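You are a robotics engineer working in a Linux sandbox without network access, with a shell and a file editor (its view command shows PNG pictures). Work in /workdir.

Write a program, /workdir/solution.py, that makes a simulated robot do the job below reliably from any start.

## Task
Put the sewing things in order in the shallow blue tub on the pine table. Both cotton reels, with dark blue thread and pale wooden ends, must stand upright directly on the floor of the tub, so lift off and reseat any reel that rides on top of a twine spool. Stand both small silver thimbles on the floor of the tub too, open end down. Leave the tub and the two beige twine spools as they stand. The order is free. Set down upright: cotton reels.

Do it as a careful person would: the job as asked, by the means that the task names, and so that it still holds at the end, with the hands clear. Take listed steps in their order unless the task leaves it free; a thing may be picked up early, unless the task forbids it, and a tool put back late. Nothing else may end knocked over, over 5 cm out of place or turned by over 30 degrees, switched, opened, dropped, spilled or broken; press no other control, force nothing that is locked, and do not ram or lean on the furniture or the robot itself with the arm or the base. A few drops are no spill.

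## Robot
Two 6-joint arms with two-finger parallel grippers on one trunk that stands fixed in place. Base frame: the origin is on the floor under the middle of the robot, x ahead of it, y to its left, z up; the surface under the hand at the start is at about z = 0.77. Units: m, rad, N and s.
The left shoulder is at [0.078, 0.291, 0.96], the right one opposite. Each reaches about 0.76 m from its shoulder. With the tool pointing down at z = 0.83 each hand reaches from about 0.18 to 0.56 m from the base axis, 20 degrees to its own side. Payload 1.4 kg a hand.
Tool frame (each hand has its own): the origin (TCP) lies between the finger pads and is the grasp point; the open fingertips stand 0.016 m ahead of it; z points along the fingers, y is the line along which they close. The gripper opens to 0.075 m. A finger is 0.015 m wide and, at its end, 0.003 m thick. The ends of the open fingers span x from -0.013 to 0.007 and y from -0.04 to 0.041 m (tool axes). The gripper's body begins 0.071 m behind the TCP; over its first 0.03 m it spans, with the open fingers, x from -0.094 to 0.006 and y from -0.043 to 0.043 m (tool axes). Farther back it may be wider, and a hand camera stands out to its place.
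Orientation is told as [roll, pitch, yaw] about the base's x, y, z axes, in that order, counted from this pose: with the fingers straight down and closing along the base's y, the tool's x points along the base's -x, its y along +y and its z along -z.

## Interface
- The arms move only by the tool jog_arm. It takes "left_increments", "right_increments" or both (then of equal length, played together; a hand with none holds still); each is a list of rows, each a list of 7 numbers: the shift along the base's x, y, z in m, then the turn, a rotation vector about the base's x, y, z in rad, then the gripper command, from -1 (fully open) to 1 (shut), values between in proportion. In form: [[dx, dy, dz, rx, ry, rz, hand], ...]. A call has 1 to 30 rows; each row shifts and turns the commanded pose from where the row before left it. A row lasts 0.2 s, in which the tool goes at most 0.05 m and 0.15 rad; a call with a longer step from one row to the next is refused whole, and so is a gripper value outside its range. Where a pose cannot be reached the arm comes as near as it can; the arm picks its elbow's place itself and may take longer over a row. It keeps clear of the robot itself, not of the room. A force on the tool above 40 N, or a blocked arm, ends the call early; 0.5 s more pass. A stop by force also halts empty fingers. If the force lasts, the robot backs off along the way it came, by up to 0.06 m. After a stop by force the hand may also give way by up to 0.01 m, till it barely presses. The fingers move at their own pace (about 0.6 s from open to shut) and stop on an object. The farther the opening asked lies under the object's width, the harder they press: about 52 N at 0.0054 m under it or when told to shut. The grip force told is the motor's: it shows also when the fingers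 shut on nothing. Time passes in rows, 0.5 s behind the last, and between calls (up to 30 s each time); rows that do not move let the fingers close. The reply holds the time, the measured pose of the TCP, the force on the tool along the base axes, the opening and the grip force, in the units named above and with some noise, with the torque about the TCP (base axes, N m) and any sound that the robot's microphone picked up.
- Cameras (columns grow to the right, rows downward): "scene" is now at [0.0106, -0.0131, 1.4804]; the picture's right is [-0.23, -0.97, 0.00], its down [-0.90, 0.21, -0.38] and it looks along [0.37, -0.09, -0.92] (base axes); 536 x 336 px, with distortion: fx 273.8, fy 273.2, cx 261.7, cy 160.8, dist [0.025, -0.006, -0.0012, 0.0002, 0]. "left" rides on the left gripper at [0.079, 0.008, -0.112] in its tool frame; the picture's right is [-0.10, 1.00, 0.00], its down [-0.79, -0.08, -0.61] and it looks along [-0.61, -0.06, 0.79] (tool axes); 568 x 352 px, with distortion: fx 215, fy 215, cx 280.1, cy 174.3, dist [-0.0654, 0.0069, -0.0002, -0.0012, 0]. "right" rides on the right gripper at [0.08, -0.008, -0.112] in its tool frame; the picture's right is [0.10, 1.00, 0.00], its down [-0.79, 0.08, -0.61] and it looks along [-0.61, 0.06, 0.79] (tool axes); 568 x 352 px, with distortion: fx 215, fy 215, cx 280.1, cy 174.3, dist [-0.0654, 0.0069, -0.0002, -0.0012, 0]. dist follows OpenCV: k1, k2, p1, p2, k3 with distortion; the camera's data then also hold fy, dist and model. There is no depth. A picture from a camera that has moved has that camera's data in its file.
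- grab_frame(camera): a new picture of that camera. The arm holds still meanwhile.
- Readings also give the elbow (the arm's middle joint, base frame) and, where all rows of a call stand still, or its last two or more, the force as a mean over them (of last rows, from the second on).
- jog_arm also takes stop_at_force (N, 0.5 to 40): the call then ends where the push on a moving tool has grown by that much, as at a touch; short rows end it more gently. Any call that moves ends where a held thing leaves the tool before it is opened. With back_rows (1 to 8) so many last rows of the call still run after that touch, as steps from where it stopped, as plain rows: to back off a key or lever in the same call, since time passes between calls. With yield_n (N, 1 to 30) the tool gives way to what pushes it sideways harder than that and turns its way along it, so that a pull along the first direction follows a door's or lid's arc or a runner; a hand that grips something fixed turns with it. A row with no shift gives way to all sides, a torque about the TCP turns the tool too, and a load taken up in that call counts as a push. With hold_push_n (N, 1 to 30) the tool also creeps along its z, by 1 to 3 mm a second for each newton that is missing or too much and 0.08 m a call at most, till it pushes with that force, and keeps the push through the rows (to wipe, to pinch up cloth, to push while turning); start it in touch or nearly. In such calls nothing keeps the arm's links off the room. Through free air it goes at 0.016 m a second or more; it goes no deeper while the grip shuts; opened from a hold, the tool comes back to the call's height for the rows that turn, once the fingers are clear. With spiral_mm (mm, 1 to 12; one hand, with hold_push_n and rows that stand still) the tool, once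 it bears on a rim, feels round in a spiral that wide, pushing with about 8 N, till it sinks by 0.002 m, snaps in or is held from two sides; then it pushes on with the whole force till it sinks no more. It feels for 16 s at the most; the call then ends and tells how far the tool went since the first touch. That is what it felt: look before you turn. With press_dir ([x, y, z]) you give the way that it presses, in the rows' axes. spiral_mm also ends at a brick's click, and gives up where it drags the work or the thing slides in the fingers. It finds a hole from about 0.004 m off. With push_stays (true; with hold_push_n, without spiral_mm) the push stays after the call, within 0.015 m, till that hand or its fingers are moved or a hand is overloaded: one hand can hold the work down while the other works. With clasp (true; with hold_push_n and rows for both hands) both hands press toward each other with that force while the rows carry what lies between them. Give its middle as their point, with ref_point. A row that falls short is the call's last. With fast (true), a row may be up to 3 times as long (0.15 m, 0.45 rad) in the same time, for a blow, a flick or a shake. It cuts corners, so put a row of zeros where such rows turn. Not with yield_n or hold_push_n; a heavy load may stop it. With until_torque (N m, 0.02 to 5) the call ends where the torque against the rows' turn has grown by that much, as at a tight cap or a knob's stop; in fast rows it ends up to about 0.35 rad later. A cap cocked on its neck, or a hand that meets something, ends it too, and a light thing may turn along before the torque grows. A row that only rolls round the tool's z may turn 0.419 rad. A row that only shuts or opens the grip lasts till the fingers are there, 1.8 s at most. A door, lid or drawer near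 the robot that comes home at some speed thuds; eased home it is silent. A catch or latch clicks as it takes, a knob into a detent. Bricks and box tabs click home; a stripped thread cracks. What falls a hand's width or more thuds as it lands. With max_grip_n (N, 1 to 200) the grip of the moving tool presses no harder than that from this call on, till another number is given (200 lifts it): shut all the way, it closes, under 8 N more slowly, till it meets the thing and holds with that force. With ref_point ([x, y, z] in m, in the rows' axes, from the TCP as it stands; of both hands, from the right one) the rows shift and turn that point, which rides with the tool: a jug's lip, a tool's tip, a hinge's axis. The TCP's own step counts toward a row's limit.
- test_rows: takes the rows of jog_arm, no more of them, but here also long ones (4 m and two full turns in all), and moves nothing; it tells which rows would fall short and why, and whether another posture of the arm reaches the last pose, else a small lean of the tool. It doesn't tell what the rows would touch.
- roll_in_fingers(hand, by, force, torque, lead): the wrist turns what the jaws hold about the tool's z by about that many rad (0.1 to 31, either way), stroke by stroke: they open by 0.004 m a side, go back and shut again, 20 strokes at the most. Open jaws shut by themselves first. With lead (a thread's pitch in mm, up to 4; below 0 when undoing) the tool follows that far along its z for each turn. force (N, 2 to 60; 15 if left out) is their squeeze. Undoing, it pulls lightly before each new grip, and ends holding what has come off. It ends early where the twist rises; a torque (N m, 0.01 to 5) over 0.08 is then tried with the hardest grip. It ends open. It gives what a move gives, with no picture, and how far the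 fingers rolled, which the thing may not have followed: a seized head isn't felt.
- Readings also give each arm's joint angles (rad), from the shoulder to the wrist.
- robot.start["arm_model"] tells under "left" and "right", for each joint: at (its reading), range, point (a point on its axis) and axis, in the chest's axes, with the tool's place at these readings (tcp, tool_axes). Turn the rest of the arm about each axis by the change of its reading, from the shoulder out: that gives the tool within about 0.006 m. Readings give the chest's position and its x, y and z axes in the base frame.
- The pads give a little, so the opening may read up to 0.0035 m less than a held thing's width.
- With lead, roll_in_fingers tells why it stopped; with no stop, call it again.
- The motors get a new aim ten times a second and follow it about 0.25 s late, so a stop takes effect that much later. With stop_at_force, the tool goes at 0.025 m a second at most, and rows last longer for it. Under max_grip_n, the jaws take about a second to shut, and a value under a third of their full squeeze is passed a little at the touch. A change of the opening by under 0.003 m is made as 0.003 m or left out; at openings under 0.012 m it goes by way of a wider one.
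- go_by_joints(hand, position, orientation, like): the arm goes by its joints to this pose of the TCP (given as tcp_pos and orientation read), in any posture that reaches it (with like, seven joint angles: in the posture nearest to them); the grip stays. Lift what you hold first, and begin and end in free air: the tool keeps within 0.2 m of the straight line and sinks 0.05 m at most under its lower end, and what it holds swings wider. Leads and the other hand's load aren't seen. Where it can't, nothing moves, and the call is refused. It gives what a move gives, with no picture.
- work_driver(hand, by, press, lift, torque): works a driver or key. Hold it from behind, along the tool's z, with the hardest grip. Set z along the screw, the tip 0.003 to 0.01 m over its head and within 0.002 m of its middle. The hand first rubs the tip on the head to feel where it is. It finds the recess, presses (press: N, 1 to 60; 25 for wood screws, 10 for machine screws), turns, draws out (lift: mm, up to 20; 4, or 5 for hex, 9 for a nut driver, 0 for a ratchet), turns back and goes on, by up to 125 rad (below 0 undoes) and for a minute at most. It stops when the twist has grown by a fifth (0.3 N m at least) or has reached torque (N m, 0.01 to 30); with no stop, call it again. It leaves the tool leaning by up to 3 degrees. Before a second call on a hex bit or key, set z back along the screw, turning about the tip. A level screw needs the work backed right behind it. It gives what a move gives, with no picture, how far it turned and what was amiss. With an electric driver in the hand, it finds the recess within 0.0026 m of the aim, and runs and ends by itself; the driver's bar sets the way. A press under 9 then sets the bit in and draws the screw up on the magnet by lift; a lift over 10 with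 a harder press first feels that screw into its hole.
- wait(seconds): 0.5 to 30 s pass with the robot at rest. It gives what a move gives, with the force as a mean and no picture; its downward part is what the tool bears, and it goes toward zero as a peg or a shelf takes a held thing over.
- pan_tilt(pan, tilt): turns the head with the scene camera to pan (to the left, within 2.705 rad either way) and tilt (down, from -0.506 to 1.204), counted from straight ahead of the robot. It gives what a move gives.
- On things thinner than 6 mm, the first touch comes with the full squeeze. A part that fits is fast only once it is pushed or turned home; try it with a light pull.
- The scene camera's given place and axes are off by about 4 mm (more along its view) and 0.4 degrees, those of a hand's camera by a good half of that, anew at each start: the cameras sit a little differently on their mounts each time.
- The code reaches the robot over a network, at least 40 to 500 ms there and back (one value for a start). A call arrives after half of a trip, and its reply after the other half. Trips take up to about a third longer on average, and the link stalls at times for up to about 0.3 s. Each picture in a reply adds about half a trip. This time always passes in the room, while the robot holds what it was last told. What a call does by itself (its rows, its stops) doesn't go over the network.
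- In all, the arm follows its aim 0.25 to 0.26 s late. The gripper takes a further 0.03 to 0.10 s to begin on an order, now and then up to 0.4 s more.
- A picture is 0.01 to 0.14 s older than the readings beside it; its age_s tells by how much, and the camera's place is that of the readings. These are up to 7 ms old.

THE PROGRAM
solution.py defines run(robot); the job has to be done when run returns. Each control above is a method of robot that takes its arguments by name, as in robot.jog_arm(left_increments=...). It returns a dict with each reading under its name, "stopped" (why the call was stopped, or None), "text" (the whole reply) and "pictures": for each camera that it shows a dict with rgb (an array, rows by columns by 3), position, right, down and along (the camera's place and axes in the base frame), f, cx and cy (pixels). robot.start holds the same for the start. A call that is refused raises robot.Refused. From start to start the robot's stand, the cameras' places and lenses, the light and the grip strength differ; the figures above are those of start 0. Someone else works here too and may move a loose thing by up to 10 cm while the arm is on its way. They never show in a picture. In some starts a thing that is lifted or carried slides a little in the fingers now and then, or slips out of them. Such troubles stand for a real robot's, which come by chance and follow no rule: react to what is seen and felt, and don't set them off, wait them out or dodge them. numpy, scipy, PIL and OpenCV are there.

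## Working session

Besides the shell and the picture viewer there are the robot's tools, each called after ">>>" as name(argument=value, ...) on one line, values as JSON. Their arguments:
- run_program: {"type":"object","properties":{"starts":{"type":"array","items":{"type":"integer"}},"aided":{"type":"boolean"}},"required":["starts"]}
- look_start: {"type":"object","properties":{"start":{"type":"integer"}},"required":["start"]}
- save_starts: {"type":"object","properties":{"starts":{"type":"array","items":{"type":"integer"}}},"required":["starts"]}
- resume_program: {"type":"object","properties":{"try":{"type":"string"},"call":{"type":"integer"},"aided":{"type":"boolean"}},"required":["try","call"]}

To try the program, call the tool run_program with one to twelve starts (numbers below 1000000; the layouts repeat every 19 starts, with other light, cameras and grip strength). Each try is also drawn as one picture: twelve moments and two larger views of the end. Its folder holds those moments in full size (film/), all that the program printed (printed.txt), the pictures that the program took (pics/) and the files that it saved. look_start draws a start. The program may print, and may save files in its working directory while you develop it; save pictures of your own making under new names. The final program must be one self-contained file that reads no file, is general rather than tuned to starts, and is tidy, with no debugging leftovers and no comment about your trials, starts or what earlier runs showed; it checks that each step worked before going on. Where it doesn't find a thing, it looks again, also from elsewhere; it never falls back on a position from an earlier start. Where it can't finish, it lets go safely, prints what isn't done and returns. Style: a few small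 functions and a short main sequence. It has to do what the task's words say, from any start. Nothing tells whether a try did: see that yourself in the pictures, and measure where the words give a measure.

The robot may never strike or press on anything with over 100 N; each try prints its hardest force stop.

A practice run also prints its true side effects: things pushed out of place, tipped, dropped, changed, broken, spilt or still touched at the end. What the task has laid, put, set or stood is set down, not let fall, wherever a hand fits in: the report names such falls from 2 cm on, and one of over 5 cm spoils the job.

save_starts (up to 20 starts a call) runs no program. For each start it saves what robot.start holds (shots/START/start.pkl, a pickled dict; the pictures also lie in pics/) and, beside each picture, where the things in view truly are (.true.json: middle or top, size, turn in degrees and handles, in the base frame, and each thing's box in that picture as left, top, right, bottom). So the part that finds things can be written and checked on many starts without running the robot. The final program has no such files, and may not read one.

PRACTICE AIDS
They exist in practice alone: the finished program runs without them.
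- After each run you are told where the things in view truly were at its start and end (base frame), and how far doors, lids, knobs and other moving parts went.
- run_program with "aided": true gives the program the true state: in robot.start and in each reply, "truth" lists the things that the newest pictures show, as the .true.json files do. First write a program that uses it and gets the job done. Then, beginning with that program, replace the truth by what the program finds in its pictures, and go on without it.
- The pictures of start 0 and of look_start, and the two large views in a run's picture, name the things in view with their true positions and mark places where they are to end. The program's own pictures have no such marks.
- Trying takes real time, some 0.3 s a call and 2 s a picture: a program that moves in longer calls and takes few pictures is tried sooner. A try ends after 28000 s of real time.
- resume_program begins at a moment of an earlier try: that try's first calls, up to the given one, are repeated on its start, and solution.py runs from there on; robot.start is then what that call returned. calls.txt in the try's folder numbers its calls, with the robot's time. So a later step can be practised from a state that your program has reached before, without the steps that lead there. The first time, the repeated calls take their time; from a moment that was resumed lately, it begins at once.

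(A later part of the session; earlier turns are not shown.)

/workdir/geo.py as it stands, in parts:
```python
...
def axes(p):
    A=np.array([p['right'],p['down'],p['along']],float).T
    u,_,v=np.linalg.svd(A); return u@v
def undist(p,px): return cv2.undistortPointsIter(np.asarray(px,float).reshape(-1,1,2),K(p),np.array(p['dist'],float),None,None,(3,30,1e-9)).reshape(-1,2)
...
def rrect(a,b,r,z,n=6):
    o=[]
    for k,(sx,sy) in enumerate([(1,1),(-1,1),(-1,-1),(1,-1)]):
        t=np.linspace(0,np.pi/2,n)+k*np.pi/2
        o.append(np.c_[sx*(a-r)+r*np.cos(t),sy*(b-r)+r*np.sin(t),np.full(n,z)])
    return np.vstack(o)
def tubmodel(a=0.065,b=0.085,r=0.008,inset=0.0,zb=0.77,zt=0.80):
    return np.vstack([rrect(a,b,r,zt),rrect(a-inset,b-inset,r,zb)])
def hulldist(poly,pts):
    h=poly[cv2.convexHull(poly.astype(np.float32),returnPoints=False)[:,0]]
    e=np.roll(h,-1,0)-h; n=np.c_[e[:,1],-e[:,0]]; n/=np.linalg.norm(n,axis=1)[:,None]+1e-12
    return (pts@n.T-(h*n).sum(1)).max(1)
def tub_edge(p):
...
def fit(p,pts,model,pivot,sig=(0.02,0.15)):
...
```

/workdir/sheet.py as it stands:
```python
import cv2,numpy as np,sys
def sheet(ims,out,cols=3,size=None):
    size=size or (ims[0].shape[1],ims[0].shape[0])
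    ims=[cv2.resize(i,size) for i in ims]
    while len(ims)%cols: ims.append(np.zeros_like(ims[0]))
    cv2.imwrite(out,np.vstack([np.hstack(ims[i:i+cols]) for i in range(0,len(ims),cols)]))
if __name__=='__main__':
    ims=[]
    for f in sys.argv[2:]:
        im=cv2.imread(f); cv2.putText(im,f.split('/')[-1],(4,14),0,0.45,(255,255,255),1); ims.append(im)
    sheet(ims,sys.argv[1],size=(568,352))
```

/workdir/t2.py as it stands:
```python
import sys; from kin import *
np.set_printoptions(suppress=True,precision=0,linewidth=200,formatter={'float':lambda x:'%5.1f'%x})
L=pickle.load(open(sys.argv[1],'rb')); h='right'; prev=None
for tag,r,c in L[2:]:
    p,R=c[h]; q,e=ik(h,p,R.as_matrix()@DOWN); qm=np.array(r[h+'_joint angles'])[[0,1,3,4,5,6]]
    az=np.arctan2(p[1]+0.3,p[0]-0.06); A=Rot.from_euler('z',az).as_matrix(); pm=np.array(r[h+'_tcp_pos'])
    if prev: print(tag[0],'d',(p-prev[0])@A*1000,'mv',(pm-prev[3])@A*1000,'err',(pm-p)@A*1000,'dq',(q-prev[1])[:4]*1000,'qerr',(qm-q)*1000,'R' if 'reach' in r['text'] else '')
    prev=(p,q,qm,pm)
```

```bash
cd /workdir; python3 t2.py runs/005_start3/log.pkl | sed 's/  */ /g' | head -80
```

```text
j d [ 0.0 0.0 -10.0] mv [ 4.3 0.2 -4.1] err [ 2.0 0.8 8.4] dq [ 0.0 6.6 29.3 -35.9] qerr [ 0.7 -13.5 -7.1 3.3 2.3 5.1] 
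j d [ 0.0 0.0 -10.0] mv [ -0.4 -0.7 -13.0] err [ 1.6 0.1 5.4] dq [ 0.0 8.0 27.2 -35.2] qerr [ 0.7 -9.5 -2.3 0.4 2.3 3.1] 
j d [ 0.0 0.0 -4.0] mv [ -0.2 -0.2 -2.9] err [ 1.4 -0.1 6.5] dq [ -0.0 3.6 10.3 -13.9] qerr [ 0.7 -12.1 -4.6 3.3 2.3 3.1] 
j d [ 0.0 0.0 -4.0] mv [ 0.4 0.4 -3.9] err [ 1.8 0.4 6.6] dq [ -0.0 3.8 10.0 -13.8] qerr [ 0.7 -9.8 -7.6 5.1 2.3 3.1] 
j d [ 0.0 0.0 -4.0] mv [ 0.3 -0.2 -3.0] err [ 2.1 0.2 7.6] dq [ -0.0 4.0 9.7 -13.7] qerr [ 0.7 -10.8 -8.3 4.7 2.3 3.1] 
j d [ 0.0 0.0 -2.0] mv [ -0.3 -0.3 -2.5] err [ 1.8 -0.1 7.1] dq [ -0.0 2.1 4.7 -6.8] qerr [ 0.7 -12.9 -6.0 2.5 2.3 2.1] 
j d [ 0.0 0.0 -2.0] mv [ -0.0 0.1 -2.6] err [ 1.8 0.0 6.5] dq [ -0.0 2.1 4.7 -6.8] qerr [ 0.7 -11.0 -5.7 2.3 2.3 2.1] 
j d [ 0.0 0.0 -2.0] mv [ -0.2 0.0 -2.3] err [ 1.6 0.0 6.2] dq [ -0.0 2.2 4.6 -6.7] qerr [ 0.7 -12.2 -3.3 1.0 2.3 2.1] 
j d [ 0.0 0.0 -2.0] mv [ 0.4 0.1 -1.1] err [ 2.0 0.1 7.1] dq [ -0.0 2.2 4.5 -6.7] qerr [ 0.7 -12.4 -3.8 1.7 2.3 2.1] 
j d [ 0.0 0.0 -2.0] mv [ 0.2 -0.0 -2.5] err [ 2.2 0.1 6.6] dq [ -0.0 2.3 4.4 -6.7] qerr [ 0.7 -9.6 -7.2 3.4 2.3 2.1] 
j d [ 0.0 0.0 2.0] mv [ -0.1 -0.3 0.0] err [ 2.1 -0.2 4.6] dq [ 0.0 -2.3 -4.4 6.7] qerr [ 0.7 -7.4 -2.8 -3.3 2.3 2.1] 
j d [ 0.0 0.0 2.0] mv [ -0.1 -0.1 0.1] err [ 2.1 -0.3 2.7] dq [ 0.0 -2.2 -4.5 6.7] qerr [ 0.7 -6.2 1.7 -10.0 2.3 2.1] 
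j d [ 0.0 0.0 2.0] mv [ -0.3 0.1 -0.3] err [ 1.8 -0.2 0.4] dq [ 0.0 -2.2 -4.6 6.7] qerr [ 0.7 -4.0 6.3 -14.7 2.3 2.1] 
j d [ 0.0 0.0 2.0] mv [ -1.9 0.0 -0.1] err [ -0.1 -0.2 -1.7] dq [ 0.0 -2.1 -4.7 6.8] qerr [ 0.7 -1.9 11.0 -12.5 2.3 2.1] 
j d [ 0.0 0.0 2.0] mv [ -1.2 -0.0 -0.2] err [ -1.3 -0.2 -3.9] dq [ 0.0 -2.1 -4.7 6.8] qerr [ 0.7 0.2 14.7 -14.3 2.3 2.1] 
j d [ 0.0 0.0 2.0] mv [ -0.1 -0.0 1.2] err [ -1.5 -0.2 -4.7] dq [ 0.0 -2.0 -4.8 6.8] qerr [ 0.7 2.2 15.5 -14.1 2.3 0.1] 
j d [ 0.0 0.0 2.0] mv [ -0.7 0.1 0.8] err [ -2.1 -0.2 -5.9] dq [ -0.0 -2.0 -4.9 6.8] qerr [ 0.7 4.2 17.4 -13.9 2.3 0.1] 
j d [ 0.0 0.0 2.0] mv [ 1.0 0.3 2.6] err [ -1.1 0.1 -5.3] dq [ 0.0 -1.9 -5.0 6.9] qerr [ 0.7 6.1 11.3 -10.8 2.3 0.1] 
j d [ 0.0 0.0 20.0] mv [ -3.0 -0.4 14.7] err [ -4.1 -0.3 -10.6] dq [ 0.0 -16.2 -54.0 70.2] qerr [ -1.3 6.3 27.3 -18.0 2.3 0.1] 
j d [ 0.0 0.0 -30.0] mv [ 5.2 0.1 -12.5] err [ 1.1 -0.2 6.9] dq [ -0.0 26.3 78.0 -104.3] qerr [ 0.7 -15.0 0.3 2.3 2.3 0.1] 
j d [ 0.0 0.0 -3.0] mv [ -0.1 0.1 -3.3] err [ 1.0 -0.2 6.6] dq [ -0.0 3.3 6.8 -10.1] qerr [ 0.7 -13.3 -3.5 5.4 2.3 0.1] 
j d [ 0.0 0.0 -3.0] mv [ 0.9 0.8 -3.6] err [ 1.8 0.6 6.0] dq [ -0.0 3.4 6.7 -10.0] qerr [ 0.7 -10.6 -3.2 0.4 2.3 0.1] 
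j d [ 0.0 0.0 -3.0] mv [ 0.3 -0.6 -2.8] err [ 2.2 0.0 6.2] dq [ -0.0 3.5 6.5 -10.0] qerr [ 0.7 -9.1 -7.7 4.4 2.3 0.1] 
j d [ 0.0 0.0 40.0] mv [ -4.3 -0.0 22.3] err [ -2.2 -0.0 -11.5] dq [ 0.0 -37.1 -100.9 138.0] qerr [ 0.7 16.0 18.2 -14.6 2.3 0.1] 
j d [-30.0 -0.0 0.0] mv [-27.5 0.8 5.7] err [ 0.3 0.7 -5.8] dq [ -0.0 -121.3 193.2 -71.9] qerr [ 2.8 18.3 -10.0 5.3 2.3 2.1] 
j d [ 10.0 -0.0 -10.0] mv [ 7.0 -0.4 -2.4] err [ -2.7 0.3 1.8] dq [ 0.0 48.1 -34.5 -13.6] qerr [ 0.8 -12.8 11.5 -1.1 2.3 0.1] 
j d [ 10.0 -0.0 -10.0] mv [ 9.2 0.0 -10.6] err [ -3.4 0.3 1.2] dq [ 0.0 49.0 -38.1 -10.9] qerr [ 0.7 -12.8 14.6 1.8 2.3 0.1] 
j d [ 2.0 -0.0 -2.0] mv [ 3.0 -0.3 -2.0] err [ -2.4 0.0 1.2] dq [ 0.0 9.9 -8.1 -1.8] qerr [ 0.7 -8.8 9.7 1.6 2.3 0.1] 
j d [ 2.0 -0.0 -2.0] mv [ 1.8 -0.1 -2.5] err [ -2.6 -0.1 0.7] dq [ 0.0 10.0 -8.2 -1.7] qerr [ 0.7 -9.7 12.9 -1.6 2.3 0.1] 
j d [ 2.0 -0.0 -2.0] mv [ 1.8 -0.1 -1.5] err [ -2.7 -0.2 1.2] dq [ 0.0 10.0 -8.4 -1.6] qerr [ 0.7 -10.7 12.3 0.0 2.3 0.1] 
j d [ 2.0 0.0 -2.0] mv [ 2.0 0.1 -1.9] err [ -2.7 -0.1 1.3] dq [ 0.0 10.1 -8.6 -1.5] qerr [ 0.7 -12.8 12.9 -0.5 2.3 0.1] 
j d [ 2.0 0.0 -2.0] mv [ 2.3 0.3 -1.7] err [ -2.4 0.2 1.6] dq [ 0.0 10.1 -8.7 -1.4] qerr [ 0.7 -9.9 8.6 0.9 2.3 0.1] 
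j d [ 0.0 2.0 0.0] mv [ 0.4 0.9 0.2] err [ -2.0 -0.9 1.8] dq [ 4.3 0.0 -0.0 0.0] qerr [ -1.6 -9.9 8.7 0.9 0.5 -3.8] 
j d [ 0.0 2.0 0.0] mv [ -0.1 1.9 0.0] err [ -2.1 -1.0 1.8] dq [ 4.3 0.1 -0.1 0.0] qerr [ -2.9 -10.0 8.7 0.8 -1.4 -5.7] 
j d [ 0.0 2.0 0.0] mv [ 0.3 2.1 0.1] err [ -1.8 -0.9 1.9] dq [ 4.3 0.1 -0.2 0.1] qerr [ -2.3 -10.1 7.9 0.8 -3.2 -6.7] 
j d [ 0.0 2.0 0.0] mv [ 0.1 1.6 0.2] err [ -1.8 -1.3 2.1] dq [ 4.3 0.1 -0.2 0.1] qerr [ -2.6 -9.2 8.1 0.6 -4.0 -6.6] 
j d [ 0.0 2.0 0.0] mv [ 0.1 2.3 -0.7] err [ -1.7 -1.0 1.4] dq [ 4.3 0.2 -0.3 0.1] qerr [ -2.0 -7.4 6.4 0.5 -3.9 -7.6] 
j d [ -0.0 -2.0 0.0] mv [ 0.0 -0.9 -0.1] err [ -1.6 0.1 1.3] dq [ -4.3 -0.2 0.3 -0.1] qerr [ -0.6 -7.2 8.1 0.6 -2.0 -3.6] 
j d [ -0.0 -2.0 0.0] mv [ 0.1 -1.4 0.1] err [ -1.4 0.7 1.4] dq [ -4.3 -0.1 0.2 -0.1] qerr [ 1.7 -7.1 7.9 0.8 -2.2 0.3] 
j d [ -0.0 -2.0 0.0] mv [ 0.1 -0.4 0.1] err [ -1.3 2.3 1.5] dq [ -4.3 -0.1 0.2 -0.1] qerr [ 4.1 -7.0 7.7 -1.2 -0.4 2.3] 
j d [ -0.0 -2.0 0.0] mv [ 0.1 -1.9 0.0] err [ -1.3 2.4 1.5] dq [ -4.3 -0.1 0.1 -0.0] qerr [ 5.4 -6.9 7.7 -1.1 1.5 3.2] 
j d [ -0.0 -2.0 0.0] mv [ -0.0 -3.0 -0.3] err [ -1.3 1.5 1.2] dq [ -4.3 -0.0 0.0 -0.0] qerr [ 3.7 -8.9 7.6 -1.1 3.3 2.1] 
j d [ -2.0 -0.0 0.0] mv [ 0.6 -0.0 0.2] err [ 1.3 1.4 1.4] dq [ -0.0 -8.0 13.4 -5.4] qerr [ 3.7 -0.9 -5.8 3.3 3.3 2.1] 
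j d [ -2.0 -0.0 0.0] mv [ -3.0 -0.3 -4.3] err [ 0.2 1.2 -2.9] dq [ -0.0 -7.9 13.2 -5.3] qerr [ 2.7 7.0 -2.0 -0.4 3.3 2.1] 
j d [ -2.0 0.0 0.0] mv [ -2.6 -0.3 -2.9] err [ -0.4 0.9 -5.8] dq [ -0.0 -7.9 13.1 -5.2] qerr [ 2.7 13.9 -4.1 -0.2 3.3 2.1] 
j d [ -2.0 0.0 0.0] mv [ -1.9 0.3 -0.8] err [ -0.3 1.2 -6.6] dq [ -0.0 -7.8 13.0 -5.1] qerr [ 3.7 17.7 -5.1 1.0 3.3 2.1] 
j d [ -2.0 0.0 0.0] mv [ -1.2 0.0 -0.5] err [ 0.5 1.2 -7.1] dq [ -0.0 -7.8 12.8 -5.1] qerr [ 3.7 22.5 -10.9 3.0 3.3 2.1] 
w d [ 0.0 0.0 0.0] mv [ -0.1 -0.1 0.1] err [ 0.5 1.1 -7.0] dq [ 0.0 0.0 0.0 0.0] qerr [ 3.7 22.5 -10.9 3.0 3.3 2.1] 
w d [ 0.0 0.0 0.0] mv [ 0.0 0.0 0.0] err [ 0.5 1.1 -7.0] dq [ 0.0 0.0 0.0 0.0] qerr [ 3.7 22.5 -10.9 3.0 3.3 2.1] 
w d [ 0.0 0.0 0.0] mv [ -0.1 0.1 0.0] err [ 0.4 1.2 -7.0] dq [ 0.0 0.0 0.0 0.0] qerr [ 3.7 22.5 -10.9 3.0 3.3 2.1] 
j d [ 0.0 0.0 30.0] mv [ -0.7 -0.6 26.7] err [ -0.3 0.6 -10.3] dq [ 0.0 -28.2 -76.3 104.5] qerr [ 2.7 20.7 4.3 -9.5 3.3 0.1] 
j d [-132.4 -63.1 -5.0] mv [-129.9 -62.8 1.7] err [ 2.1 0.9 -3.6] dq [-131.7 -497.7 708.0 -210.4] qerr [ 5.5 17.4 -5.7 -7.1 5.3 5.2] 
j d [ 0.0 0.0 -10.0] mv [ -0.4 -0.4 -6.4] err [ 1.7 0.5 0.0] dq [ -0.0 15.8 25.3 -41.1] qerr [ 3.5 1.6 -1.0 -6.0 5.3 3.2] 
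j d [ 0.0 0.0 -10.0] mv [ 0.5 -0.1 -6.7] err [ 2.2 0.4 3.3] dq [ -0.0 17.4 23.9 -41.3] qerr [ 3.5 -8.8 -0.9 -4.7 5.3 3.2] 
j d [ 0.0 0.0 -4.0] mv [ 0.5 -0.1 -4.9] err [ 2.7 0.3 2.4] dq [ 0.0 7.4 9.2 -16.6] qerr [ 3.5 -4.2 -5.1 -4.1 5.3 3.2] 
j d [ 0.0 0.0 -4.0] mv [ -0.7 0.1 -3.4] err [ 2.0 0.4 3.0] dq [ 0.0 7.7 9.0 -16.6] qerr [ 3.5 -5.9 -3.1 -2.5 5.3 3.2] 
j d [ 0.0 0.0 -4.0] mv [ 0.1 -0.0 -3.9] err [ 2.1 0.3 3.1] dq [ 0.0 7.9 8.7 -16.7] qerr [ 3.5 -6.8 -3.8 -1.8 5.3 3.2] 
j d [ 0.0 0.0 -2.0] mv [ 0.4 0.0 -2.1] err [ 2.5 0.3 3.0] dq [ 0.0 4.1 4.3 -8.3] qerr [ 3.5 -3.9 -4.1 -2.5 5.3 3.2] 
j d [ 0.0 0.0 -2.0] mv [ -0.3 0.3 -3.0] err [ 2.2 0.6 2.0] dq [ 0.0 4.1 4.2 -8.3] qerr [ 3.5 -3.0 -1.3 -8.1 5.3 3.2] 
j d [ 0.0 0.0 -2.0] mv [ 0.6 -0.4 -1.9] err [ 2.8 0.2 2.1] dq [ 0.0 4.2 4.2 -8.4] qerr [ 3.5 -2.2 -2.4 -6.8 5.3 3.2] 
j d [ 0.0 0.0 -2.0] mv [ 0.3 -0.0 -1.9] err [ 3.1 0.2 2.2] dq [ 0.0 4.3 4.1 -8.4] qerr [ 3.5 -1.4 -4.6 -5.4 5.3 3.2] 
j d [ 0.0 0.0 -2.0] mv [ -0.4 -0.6 -2.6] err [ 2.7 -0.4 1.6] dq [ 0.0 4.3 4.0 -8.4] qerr [ 1.5 -1.8 -1.6 -7.1 5.3 2.2] 
j d [ 0.0 0.0 2.0] mv [ -0.1 -0.2 0.1] err [ 2.6 -0.6 -0.3] dq [ -0.0 -4.3 -4.0 8.4] qerr [ 1.5 2.6 2.4 -15.4 5.3 2.2] 
j d [ 0.0 0.0 2.0] mv [ -0.9 -0.1 -0.1] err [ 1.7 -0.7 -2.4] dq [ -0.0 -4.3 -4.1 8.4] qerr [ 1.5 6.8 4.6 -20.8 5.3 2.2] 
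j d [ 0.0 0.0 2.0] mv [ -1.2 0.1 -0.1] err [ 0.5 -0.6 -4.5] dq [ -0.0 -4.2 -4.2 8.4] qerr [ -0.5 9.0 8.7 -22.1 5.3 2.2] 
j d [ 0.0 0.0 2.0] mv [ -1.7 -0.2 -0.1] err [ -1.2 -0.7 -6.6] dq [ -0.0 -4.1 -4.2 8.3] qerr [ 1.5 13.1 12.9 -21.5 5.3 2.2] 
j d [ 0.0 0.0 2.0] mv [ -0.4 0.4 1.0] err [ -1.6 -0.3 -7.6] dq [ -0.0 -4.1 -4.3 8.3] qerr [ 1.5 17.2 12.2 -18.8 5.3 2.2] 
j d [ 0.0 0.0 2.0] mv [ -0.3 -0.2 2.2] err [ -1.9 -0.5 -7.4] dq [ -0.0 -4.0 -4.3 8.3] qerr [ 1.5 14.2 13.5 -19.2 5.3 2.2] 
j d [ 0.0 0.0 2.0] mv [ -0.2 -0.1 1.6] err [ -2.1 -0.7 -7.8] dq [ -0.0 -3.9 -4.4 8.3] qerr [ -0.5 15.1 13.9 -20.5 5.3 0.2] 
j d [ 0.0 0.0 2.0] mv [ 0.5 0.5 2.5] err [ -1.6 -0.1 -7.3] dq [ -0.0 -3.9 -4.4 8.3] qerr [ 1.5 15.0 13.4 -19.8 5.3 2.2] 
j d [ 0.0 0.0 20.0] mv [ 0.2 -1.0 21.3] err [ -1.4 -1.1 -6.0] dq [ 0.0 -35.1 -47.6 82.7] qerr [ -0.5 12.1 12.0 -13.5 5.3 0.2] 
j d [ 0.0 0.0 -30.0] mv [ 4.0 0.5 -20.9] err [ 2.6 -0.6 3.1] dq [ -0.0 55.1 69.2 -124.3] qerr [ -0.5 -7.0 -3.3 -2.1 5.3 0.2] 
j d [ 0.0 0.0 -3.0] mv [ 0.8 0.2 -3.7] err [ 3.4 -0.4 2.4] dq [ 0.0 6.3 6.2 -12.5] qerr [ 1.5 -0.3 -5.5 -3.6 5.3 2.2] 
j d [ 0.0 0.0 -3.0] mv [ -0.8 0.0 -3.0] err [ 2.6 -0.4 2.4] dq [ 0.0 6.5 6.1 -12.5] qerr [ 1.5 -3.8 -3.6 -5.1 5.3 2.2] 
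j d [ 0.0 0.0 -3.0] mv [ 0.1 -0.2 -3.5] err [ 2.7 -0.5 1.9] dq [ 0.0 6.6 6.0 -12.6] qerr [ 1.5 -1.4 -5.6 -3.5 5.3 2.2] 
j d [ 0.0 0.0 40.0] mv [ -3.6 -0.3 31.8] err [ -0.8 -0.8 -6.3] dq [ -0.0 -76.1 -90.0 166.1] qerr [ -0.5 11.7 12.5 -19.6 5.3 0.2] 
j d [-30.0 -0.0 0.0] mv [-28.7 0.7 2.9] err [ 0.5 -0.2 -3.4] dq [ -0.0 -110.8 118.9 -8.1] qerr [ 3.5 10.5 0.6 -7.5 5.3 2.2] 
j d [ 10.0 0.0 -10.0] mv [ 6.0 -0.2 -9.5] err [ -3.5 -0.4 -2.9] dq [ 0.0 54.8 -13.3 -41.5] qerr [ 1.5 -4.3 15.8 -8.0 5.3 2.2] 
j d [ 10.0 0.0 -10.0] mv [ 10.2 0.0 -9.7] err [ -3.3 -0.4 -2.6] dq [ 0.0 55.2 -16.4 -38.8] qerr [ 1.5 -3.5 14.3 -8.2 5.3 2.2] 
j d [ 2.0 -0.0 -2.0] mv [ 1.8 0.1 -1.6] err [ -3.4 -0.2 -2.2] dq [ 0.0 11.1 -3.7 -7.4] qerr [ 1.5 -5.6 14.9 -5.8 5.3 2.2] 
```

```bash
cd /workdir; python3 - <<'E'
import pickle,cv2,numpy as np
from sheet import sheet
L=pickle.load(open('runs/004_start2/log.pkl','rb'))
P={}
for tag,r in L:
    if tag not in('jog','pan'):
        for c,p in r['pictures'].items(): P.setdefault((c,tag),p['rgb'][...,::-1].copy())
def crop(k,x,y,w,h): return cv2.resize(P[k][y:y+h,x:x+w],(560,420),interpolation=cv2.INTER_CUBIC)
sheet([crop(('right','stack'),190,40,220,165),crop(('right','reel'),230,30,112,84),crop(('right','b'),488,0,80,60),crop(('left','place'),100,15,260,195),crop(('left','place'),380,50,80,60),crop(('left','th'),165,10,80,60),crop(('left','front'),140,60,280,210),crop(('left','side'),180,140,240,180),crop(('right','reel'),270,130,240,110)],'view/a.png',3)
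E
```

```text
(no output)
```

View /workdir/view/a.png

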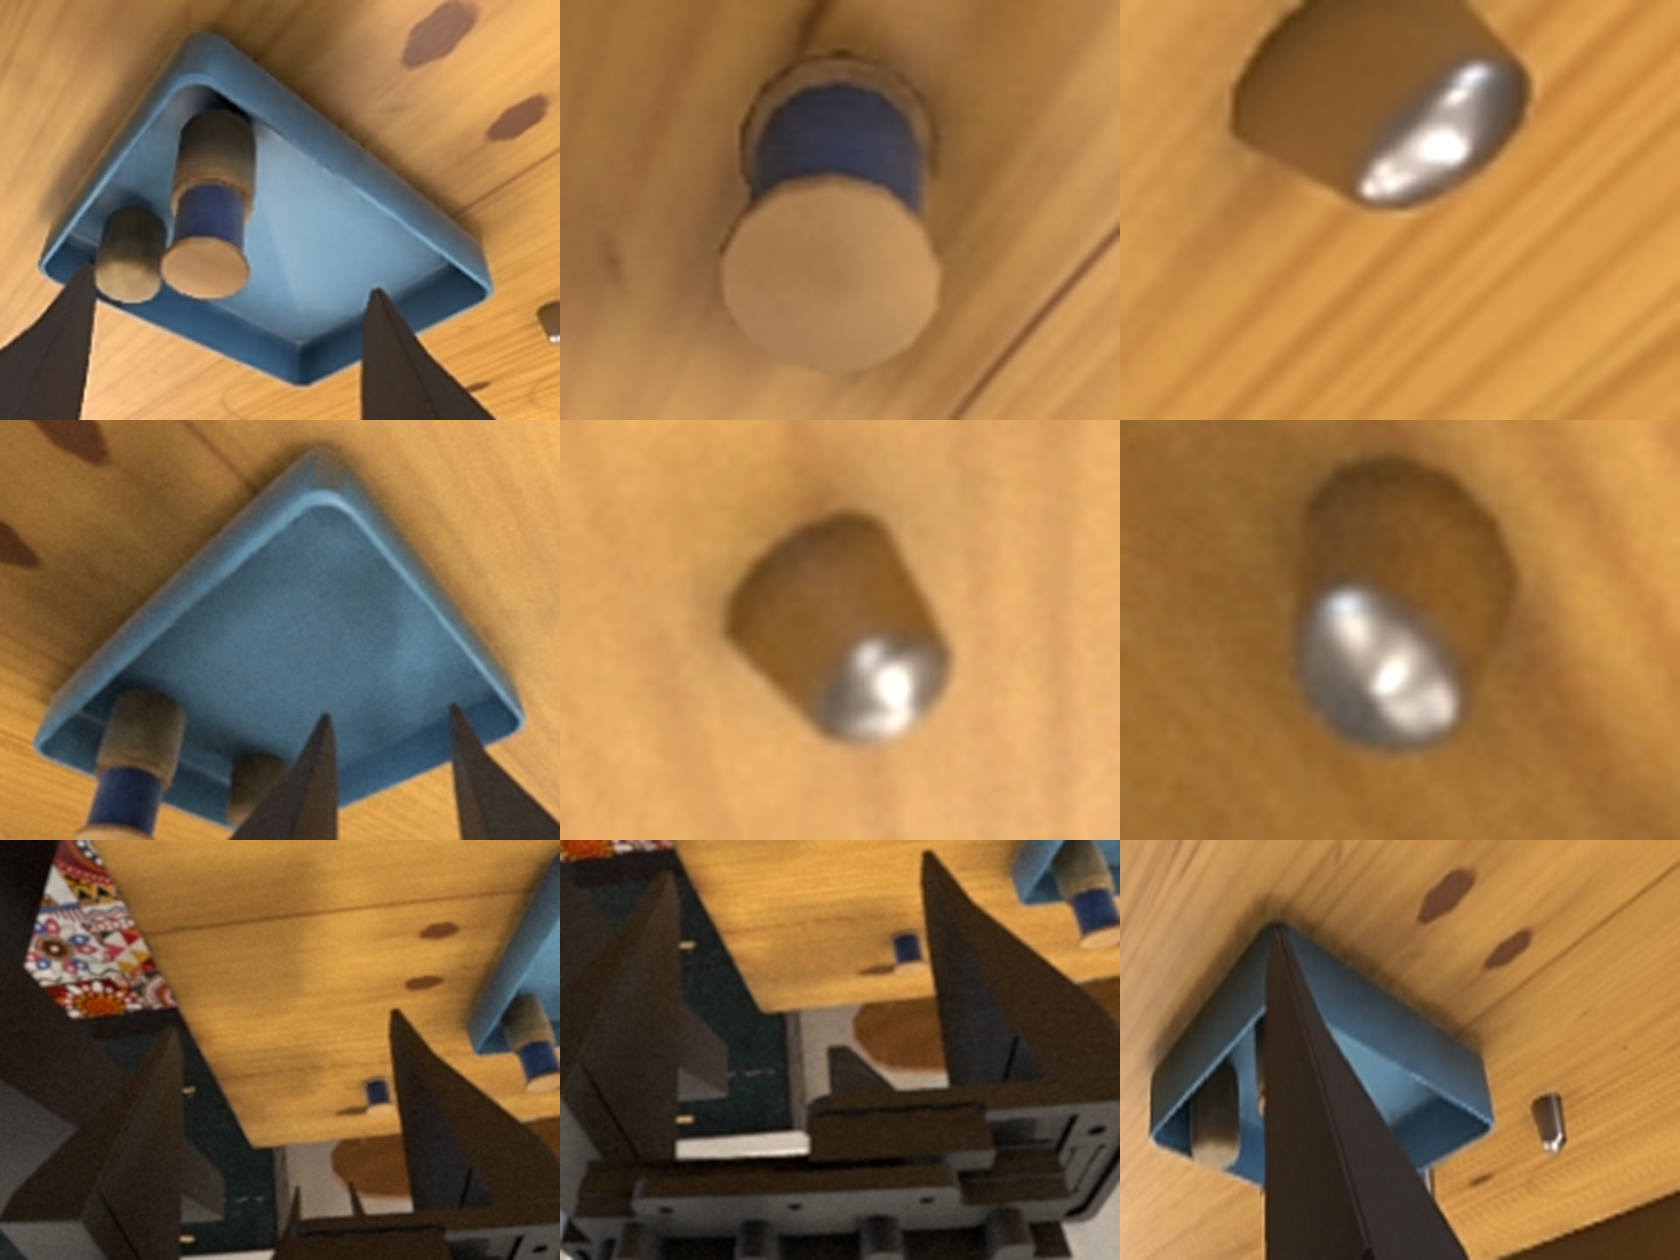

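```bash
cd /workdir; cat > gt.py <<'E'
"""Offline ground truth of camera poses from the wood grain (development only). Frame: tub middle at origin, true z."""
import numpy as np, cv2, pickle
from geo import *
RES=0.001; X0,X1,Y0,Y1=-0.22,0.26,-0.32,0.32
gx,gy=np.meshgrid(np.arange(X0,X1,RES),np.arange(Y0,Y1,RES),indexing='ij')
G=np.stack([gx,gy,np.full_like(gx,0.77)],-1).astype(np.float32)
def fproj(p,R,t,X):
    C=(X-t.astype(X.dtype))@R.astype(X.dtype); z=np.maximum(C[...,2],1e-3); x=C[...,0]/z; y=C[...,1]/z; r=np.minimum(x*x+y*y,4)
    k1,k2,p1,p2,_=map(float,p['dist']); k=1+k1*r+k2*r*r
    return np.stack([p['f']*(x*k+2*p1*x*y+p2*(r+2*x*x))+p['cx'],p['fy']*(y*k+p1*(r+2*y*y)+2*p2*x*y)+p['cy']],-1),z
def cyl(c,r,z0,z1):
    a=np.linspace(0,6.28,16); return np.vstack([np.c_[c[0]+r*np.cos(a),c[1]+r*np.sin(a),np.full(16,z)] for z in (z0,z1)])
def tablemask(p,R,t,things):
    im=cv2.GaussianBlur(p['rgb'].astype(np.float32),(0,0),1); r,g,b=np.moveaxis(im,-1,0)
    m=(((r-b)/(r+b+10)>0.12)&(r>0.42*np.percentile(r,90))).astype(np.uint8)
    m=cv2.erode(m,np.ones((7,7)))
    for S in [tubmodel(0.071,0.091,zt=0.803)]+[cyl(c,0.02,0.77,c[2]+0.02) for c in things]:
        u,z=fproj(p,R,t,S); u=u[z>0.01]
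        if len(u)>2: cv2.fillConvexPoly(m,cv2.convexHull(np.clip(u,-3000,3000).astype(np.int32)),0)
    m[:2]=0;m[-2:]=0;m[:,:2]=0;m[:,-2:]=0
    return m
def warp(p,R,t,lg,m,st=1):
    u,z=fproj(p,R,t,G[::st,::st])
    I=cv2.remap(lg,u[...,0],u[...,1],cv2.INTER_LINEAR); M=cv2.remap(m,u[...,0],u[...,1],cv2.INTER_NEAREST).astype(np.float32)
    d=np.linalg.norm(G[::st,::st]-t,axis=-1); foot=d*d/(t[2]-0.77)/p['f']
    return I,M*(foot<0.005)*(z>0.02),foot
def band(I,M,s,s2):
    f=lambda k:cv2.GaussianBlur(I*M,(0,0),k)/(cv2.GaussianBlur(M,(0,0),k)+1e-4)
    return (f(s)-f(s2))*M
def loggray(p): return np.log(p['rgb'][...,1].astype(np.float32)+10)
def ortho(p,R,t,things):
    I,M,foot=warp(p,R,t,loggray(p),tablemask(p,R,t,things))
    return band(I,M,0.5,10).astype(np.float32),(M*cv2.GaussianBlur(M,(0,0),3)**4/(1+(foot/0.001)**4)).astype(np.float32)
def align(p,R,t,ref,refw,things,scales=(4,4,4,4,2,2,2,1,1,1)):
    lg=loggray(p)
    for s in scales:
        st=2 if s>1 else 1
        I,M,foot=warp(p,R,t,lg,tablemask(p,R,t,things),st); M=(M*(refw[::st,::st]>1e-3)).astype(np.float32)
        a=band(I,M,s/st,3.5*s/st); b=band(cv2.GaussianBlur(ref,(0,0),0.3*st)[::st,::st],M,s/st,3.5*s/st)
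        ok=cv2.erode(M,np.ones((5,5)))>0
        dx,dy=np.gradient((a+b)/2,RES*st)
        P=G[::st,::st][ok].astype(float); d=P-t; g=np.c_[dx[ok],dy[ok]]
        g3=np.c_[g,-(g*d[:,:2]).sum(1)/d[:,2]]
        J=np.c_[g3,np.cross(d,g3)]
        e=a[ok]-b[ok]; sc=1.48*np.median(abs(e)); w=1/(1+(e/sc/2)**2)/(1+(foot[ok]/0.001/s)**2)
        x=np.linalg.solve(J.T@(J*w[:,None]),J.T@(w*e))
        t=t+x[:3]; R=Rot.from_rotvec(x[3:]).as_matrix()@R
    return R,t,np.sum(w*a[ok]*b[ok])/np.sqrt(np.sum(w*a[ok]**2)*np.sum(w*b[ok]**2))
def views(path):
    out=[]
    for e in pickle.load(open(path,'rb')):
        tag,r=e[:2]
        if tag=='jog' or tag=='pan': last=r; continue
        for c,p in r['pictures'].items():
            if c=='scene':
                tub=np.array([*[t for t in r['truth'] if 'top' in t][0]['top'][:2],0]) if 'truth' in r and any('top' in t for t in r['truth']) else None
                continue
            out.append(dict(tag=tag,hand=c,p=p,r=last,truth=r.get('truth')))
    return out
E
cat > t3.py <<'E'
from gt import *
np.set_printoptions(suppress=True,precision=2,linewidth=160)
V=[]
for f,tub in (('runs/002_start0/log.pkl',[0.45,0.04,0]),('runs/004_start2/log.pkl',[0.5,-0.01,0])):
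    for v in views(f):
        if v['tag'] in('side','front'): continue
        v['tub']=np.array(tub); v['run']=f
        v['things']=[np.array(t['centre'])-tub for t in v['truth'] if 'centre' in t and 'tub' not in t['name']]+[[-0.06,0.16,0.781],[0.04,0.16,0.781]]
        V.append(v)
for v in V:
    p=v['p']; v['tcp']=np.array(v['r'][v['hand']+'_tcp_pos'])
    x,(R,t),e,sd=fit(p,tub_edge(p),tubmodel()+v['tub'],v['tcp'],sig=(0.005,0.08)); v['x']=x; v['sd']=sd
for v in V:
    x=np.median([w['x'] for w in V if w['run']==v['run'] and w['hand']==v['hand']],0) if v['sd'][:3].max()>0.002 else v['x']
    D=Rot.from_rotvec(x[3:]).as_matrix(); v['R']=D@axes(v['p']); v['t']=v['tcp']+x[:3]+D@(v['p']['position']-v['tcp'])-v['tub']
seed=V[1]; I,W=ortho(seed['p'],seed['R'],seed['t'],seed['things']); S=I*W; SW=W.copy(); seed['o']=(I,W)
for it in range(4):
    for v in V:
        if it==0 and v is seed: continue
        if 'o' in v: S-=v['o'][0]*v['o'][1]; SW-=v['o'][1]; del v['o']
        v['R'],v['t'],v['c']=align(v['p'],v['R'],v['t'],S/(abs(SW)+1e-4),SW,v['things'],scales=(6,6,4,4,4,4,2,2,2,1,1,1) if it<2 else (2,1,1,1))
        if v['c']>0.4: v['o']=ortho(v['p'],v['R'],v['t'],v['things']); S+=v['o'][0]*v['o'][1]; SW+=v['o'][1]
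    print([round(float(v.get('c',0)),2) for v in V],flush=True)
for v in V: v.pop('o',0)
ref=S/(abs(SW)+1e-4); pickle.dump((V,ref,SW),open('gt0.pkl','wb'))
cv2.imwrite('view/a.png',cv2.resize(np.clip(128+ref*600,0,255).astype(np.uint8),None,fx=1.5,fy=1.5))
E
time python3 t3.py
```

```text
[0.98, 0.0, 0.98, 0.98, 0.96, 0.98, 0.94, 0.96, 0.97, 0.95, 0.94, 0.94, 0.96, 0.96, 0.97, 0.97, 0.97, 0.97, 0.98, 0.97, 0.97, 0.97, 0.97, 0.97, 0.91, 0.91, 0.91, 0.9, 0.91, 0.91, 0.93, 0.94, 0.91, 0.93, 0.93, 0.94, 0.94, 0.92, 0.93, 0.93]
[0.97, 0.97, 0.97, 0.97, 0.97, 0.97, 0.97, 0.96, 0.98, 0.96, 0.94, 0.96, 0.97, 0.97, 0.97, 0.97, 0.97, 0.97, 0.98, 0.97, 0.97, 0.98, 0.97, 0.97, 0.92, 0.92, 0.92, 0.91, 0.92, 0.91, 0.93, 0.94, 0.92, 0.93, 0.94, 0.95, 0.94, 0.93, 0.93, 0.93]
[0.97, 0.97, 0.97, 0.97, 0.97, 0.97, 0.97, 0.96, 0.98, 0.96, 0.94, 0.96, 0.97, 0.97, 0.97, 0.97, 0.97, 0.97, 0.98, 0.97, 0.97, 0.98, 0.97, 0.97, 0.92, 0.92, 0.92, 0.91, 0.92, 0.91, 0.93, 0.94, 0.92, 0.93, 0.94, 0.95, 0.94, 0.93, 0.93, 0.93]
[0.97, 0.97, 0.97, 0.97, 0.97, 0.97, 0.97, 0.97, 0.98, 0.96, 0.95, 0.96, 0.97, 0.97, 0.97, 0.97, 0.97, 0.97, 0.97, 0.97, 0.97, 0.98, 0.97, 0.97, 0.92, 0.92, 0.92, 0.91, 0.92, 0.91, 0.93, 0.94, 0.93, 0.93, 0.95, 0.95, 0.94, 0.93, 0.93, 0.94]
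real	0m37.245s
user	0m55.977s
sys	0m3.211s
```

View /workdir/view/a.png

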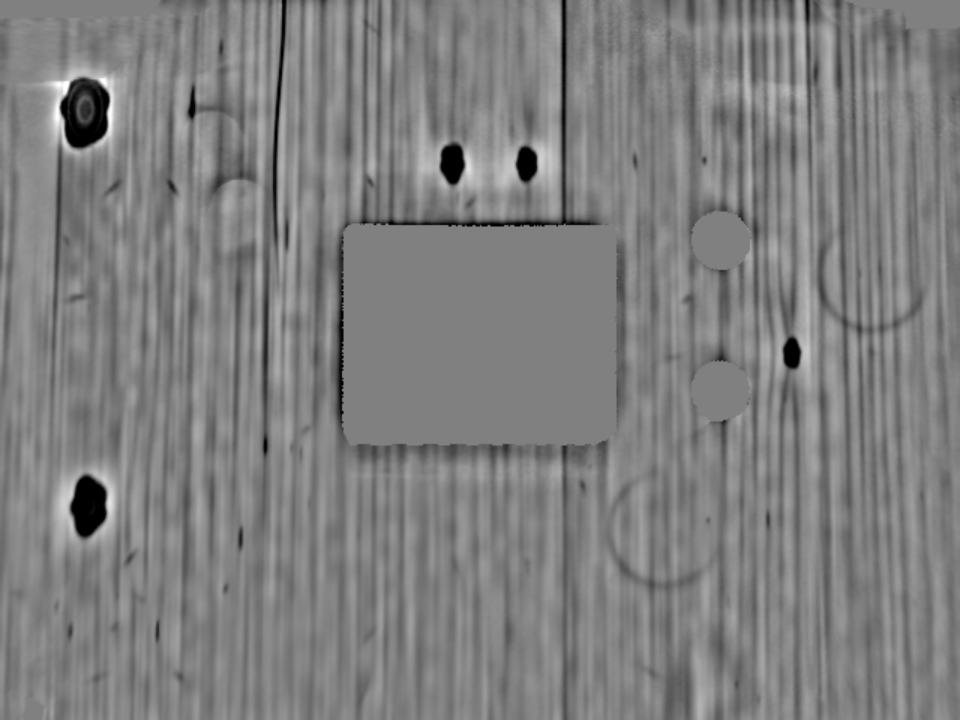

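```bash
cd /workdir; cat > t4.py <<'E'
from gt import *
np.set_printoptions(suppress=True,precision=2,linewidth=160)
V,ref,SW=pickle.load(open('gt0.pkl','rb'))
for v in V:
    p=v['p']; I,W=ortho(p,v['R'],v['t'],v['things']); W=W[::15,::15]; P=G[::15,::15][W>0.1*W.max()].astype(float)
    v['P']=P; C=(P-v['t'])@v['R']; v['u']=C[:,:2]/C[:,2:]
    pts=tub_edge(p); u=undist(p,pts); m=tubmodel(); C=(m-v['t'])@v['R']; top=(C[:,:2]/C[:,2:])
    d=hulldist(top,u)*215; dt=hulldist(top[:len(m)//2],u)*215
    v['rim']=u[(abs(d)<3)&(abs(d-dt)<1e-6)]; v['all']=u[abs(d)<5]
def poses(x):
    H=np.eye(3)+np.r_[x[:8],0].reshape(3,3); out=[]
    for v in V:
        Q=np.c_[v['P'][:,:2],np.ones(len(v['P']))]@H.T; Q=np.c_[Q[:,:2]/Q[:,2:],v['P'][:,2]]
        r0=cv2.Rodrigues(v['R'].T)[0]; t0=(-v['R'].T@v['t']).reshape(3,1)
        r,t=cv2.solvePnPRefineVVS(Q,v['u'].copy(),np.eye(3),None,r0,t0,criteria=(3,5,1e-14))
        R=cv2.Rodrigues(r)[0].T; t=-R@t.ravel(); C=(Q-t)@R
        out.append((R,t,(C[:,:2]/C[:,2:]-v['u']).ravel()*215))
    return out,H
def res(x):
    o=[]; m=rrect(0.065+x[9],0.085+x[9],x[8],0.80)
    for v,(R,t,e) in zip(V,poses(x)[0]):
        C=(m-t)@R; o+=[e,hulldist(C[:,:2]/C[:,2:],v['rim'])*215]
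    return np.concatenate(o)
r=least_squares(res,np.r_[np.zeros(8),0.008,0],loss='cauchy',f_scale=0.4,diff_step=None,x_scale='jac',jac='3-point',max_nfev=12)
print(r.x*1000,np.median(abs(r.fun)))
PS,H=poses(r.x); print(H.round(4))
S=0;SW=0
for v,(R,t,e) in zip(V,PS):
    v['R'],v['t']=R,t; I,W=ortho(v['p'],R,t,v['things']); S=S+I*W; SW=SW+W
ref=S/(SW+1e-4); pickle.dump((V,ref,SW),open('gt1.pkl','wb'))
for v in V:
    D=v['R']@axes(v['p']).T; tcp=v['t']+v['tub']+D@(v['tcp']-v['p']['position'])
    T=Rot.from_euler('xyz',v['r'][v['hand']+'_orientation']).as_matrix()
    print('%-6s %-8s'%(v['hand'],v['tag']),'mm',(tcp-v['tcp'])*1000,'deg',np.degrees(Rot.from_matrix(D).as_rotvec()),'hand',np.degrees(Rot.from_matrix(D).as_rotvec())@T,'tubfit-gt',(v['x'][:3]-tcp+v['tcp'])*1000)
E
time python3 t4.py
```

```text
[17.47  2.02  1.89 -1.47 17.93  0.29  2.25  0.34  9.86  1.9 ] 0.012859265067830528
[[ 1.02  0.    0.  ]
 [-0.    1.02  0.  ]
 [ 0.    0.    1.  ]]
right  hi       mm [-3.71  0.92  8.66] deg [-4.48 -1.92 -0.7 ] hand [-4.5  -1.92 -0.55] tubfit-gt [ 2.91 -2.3  -6.54]
right  stack    mm [-2.54 -0.48  5.69] deg [-4.41 -1.75 -0.45] hand [-4.42 -1.73 -0.4 ] tubfit-gt [-0.5   0.9  -4.26]
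right  mid      mm [-4.2  -2.53 -0.54] deg [-4.72 -1.19 -0.57] hand [-4.75 -1.2  -0.13] tubfit-gt [ 2.81 -1.03 -4.88]
right  mid90    mm [-2.02 -1.11  3.06] deg [-4.1  -1.93 -0.62] hand [-4.22 -1.76 -0.23] tubfit-gt [ 0.54  0.12 -4.15]
right  reel_hi  mm [-8.67 -3.42 13.37] deg [-4.17 -1.49 -0.93] hand [-4.31  0.75 -1.16] tubfit-gt [  8.67   2.99 -68.63]
right  reel     mm [-7.46 -4.07  9.62] deg [-4.07 -1.16 -0.83] hand [-4.09 -1.11 -0.82] tubfit-gt [ 7.01 -1.77 -9.88]
left   th_hi    mm [-1.15  8.94 -3.27] deg [ 2.84  0.6  -3.52] hand [ 2.79  0.63 -3.56] tubfit-gt [0.47 4.62 2.14]
left   th       mm [-0.25  7.43 -1.92] deg [ 3.16  0.94 -3.55] hand [ 3.11  0.97 -3.58] tubfit-gt [-2.41  0.58  2.91]
left   th2      mm [-1.52  4.46 -0.16] deg [ 2.94  1.17 -3.88] hand [ 2.97  1.13 -3.87] tubfit-gt [ 1.33 -1.08  1.39]
left   th3      mm [ 3.99  2.53 -0.78] deg [ 3.07  0.9  -3.24] hand [-0.85  3.1  -3.22] tubfit-gt [-3.77 -2.53  0.84]
left   th4      mm [4.61 7.44 3.18] deg [ 3.47 -0.45 -3.85] hand [ 0.38  3.38 -3.93] tubfit-gt [ 0.38 -0.53  1.92]
right  a        mm [-7.35  0.52  8.3 ] deg [-1.68 -2.71  1.56] hand [-2.09 -1.43  2.49] tubfit-gt [ 6.52 -0.3  -6.26]
right  back01   mm [-6.69 -0.86  5.83] deg [-1.53 -2.57  1.5 ] hand [-2.04 -1.38  2.26] tubfit-gt [ 0.73  1.07 -4.2 ]
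right  back0-1  mm [-9.78  2.7   6.78] deg [-1.63 -2.75  1.8 ] hand [-2.02 -1.47  2.68] tubfit-gt [-0.57  1.22 -4.52]
right  back11   mm [-8.64  2.15  5.19] deg [-1.59 -2.57  1.8 ] hand [-2.   -1.35  2.56] tubfit-gt [ 0.45  0.92 -4.17]
right  back1-1  mm [-8.09 -0.03  7.27] deg [-1.64 -2.73  1.51] hand [-2.13 -1.45  2.41] tubfit-gt [ 1.4   1.39 -4.5 ]
right  back21   mm [-7.52 -0.16  5.95] deg [-1.57 -2.57  1.56] hand [-2.04 -1.34  2.35] tubfit-gt [ 1.1   1.21 -4.36]
right  back2-1  mm [-7.9   0.07  5.87] deg [-1.56 -2.58  1.58] hand [-2.02 -1.36  2.38] tubfit-gt [ 1.22  1.15 -4.33]
right  b        mm [-8.5   3.49  4.26] deg [-1.52 -2.03  2.19] hand [-0.66 -2.    2.61] tubfit-gt [ 4.6  -1.82 -3.81]
right  c        mm [-4.72 -1.05  3.  ] deg [-1.3  -2.39  1.57] hand [-1.8  -1.21  2.27] tubfit-gt [ 3.21 -0.35 -3.32]
right  stack    mm [-8.48 -0.61  6.26] deg [-1.39 -2.6   1.39] hand [-1.9  -1.57  2.14] tubfit-gt [ 5.03 -1.74 -4.39]
right  reel_hi  mm [-14.65  -4.17  10.18] deg [-1.59 -2.7   0.84] hand [-1.99 -2.01  1.58] tubfit-gt [14.5   4.06 -9.75]
right  reel     mm [-13.47  -5.27   8.96] deg [-1.36 -2.54  0.82] hand [-1.71 -1.95  1.5 ] tubfit-gt [12.85  5.22 -6.32]
right  reel0    mm [-13.1   -4.76   7.93] deg [-1.36 -2.17  0.8 ] hand [-0.98 -2.18  1.23] tubfit-gt [ 6.88  4.42 -5.24]
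left   a        mm [-7.76  5.44  2.23] deg [ 0.68 -2.61 -2.16] hand [ 1.11 -1.83 -2.72] tubfit-gt [ 0.71 -7.81  0.21]
left   back01   mm [-7.46  5.1   0.95] deg [ 0.76 -2.5  -2.34] hand [ 1.15 -1.68 -2.85] tubfit-gt [ 3.42 -4.74 -0.66]
left   back0-1  mm [-9.97  3.7   2.04] deg [ 0.69 -2.73 -2.44] hand [ 1.08 -1.93 -3.  ] tubfit-gt [ 3.95 -5.73 -0.92]
left   back11   mm [-8.32  5.95  1.74] deg [ 0.69 -2.65 -2.23] hand [ 1.12 -1.85 -2.79] tubfit-gt [ 4.59 -4.88 -0.58]
left   back1-1  mm [-9.11  3.2   0.97] deg [ 0.81 -2.52 -2.54] hand [ 1.14 -1.7  -3.04] tubfit-gt [ 3.32 -5.04 -0.72]
left   back21   mm [-9.22  3.59  1.45] deg [ 0.8  -2.58 -2.53] hand [ 1.13 -1.76 -3.06] tubfit-gt [ 3.57 -5.27 -0.86]
left   back2-1  mm [-9.13  3.44  1.21] deg [ 0.78 -2.6  -2.47] hand [ 1.14 -1.78 -3.  ] tubfit-gt [ 3.88 -4.87 -0.86]
left   b        mm [-10.25  -0.09   2.83] deg [ 0.89 -2.15 -2.87] hand [-0.16 -2.13 -3.01] tubfit-gt [ 2.93 -3.31 -2.08]
left   c        mm [-6.41  2.48 -0.3 ] deg [ 1.08 -2.3  -2.41] hand [ 1.22 -1.43 -2.95] tubfit-gt [1.09 1.52 3.52]
left   place    mm [-5.72  1.78  0.11] deg [ 1.26 -2.07 -2.25] hand [ 1.21 -1.22 -2.82] tubfit-gt [ 1.28 -0.87  1.38]
left   th_hi    mm [-4.86  1.05 -2.34] deg [ 1.24 -1.61 -1.73] hand [ 0.98 -1.21 -2.17] tubfit-gt [3.97 1.57 2.79]
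left   th       mm [-3.31  1.56 -1.42] deg [ 1.36 -1.59 -1.55] hand [ 1.1  -1.15 -2.06] tubfit-gt [2.92 3.57 2.54]
left   th0      mm [-3.92  2.17 -0.93] deg [ 1.21 -1.46 -1.64] hand [ 0.56 -1.46 -1.95] tubfit-gt [ 4.27 -0.42  1.15]
left   th_hi    mm [-3.81  2.21 -3.51] deg [ 1.13 -2.11 -1.42] hand [ 1.21 -1.61 -1.92] tubfit-gt [ 3.81 -2.07  3.2 ]
left   th       mm [-3.42  1.6  -2.2 ] deg [ 1.32 -1.91 -1.42] hand [ 1.3  -1.36 -1.98] tubfit-gt [ 3.08 -1.74  1.9 ]
left   th0      mm [-3.8   1.35 -1.5 ] deg [ 1.23 -1.83 -1.7 ] hand [ 0.54 -1.84 -2.02] tubfit-gt [-7.94 -1.2   2.79]
real	0m9.831s
user	0m10.883s
sys	0m0.303s
```

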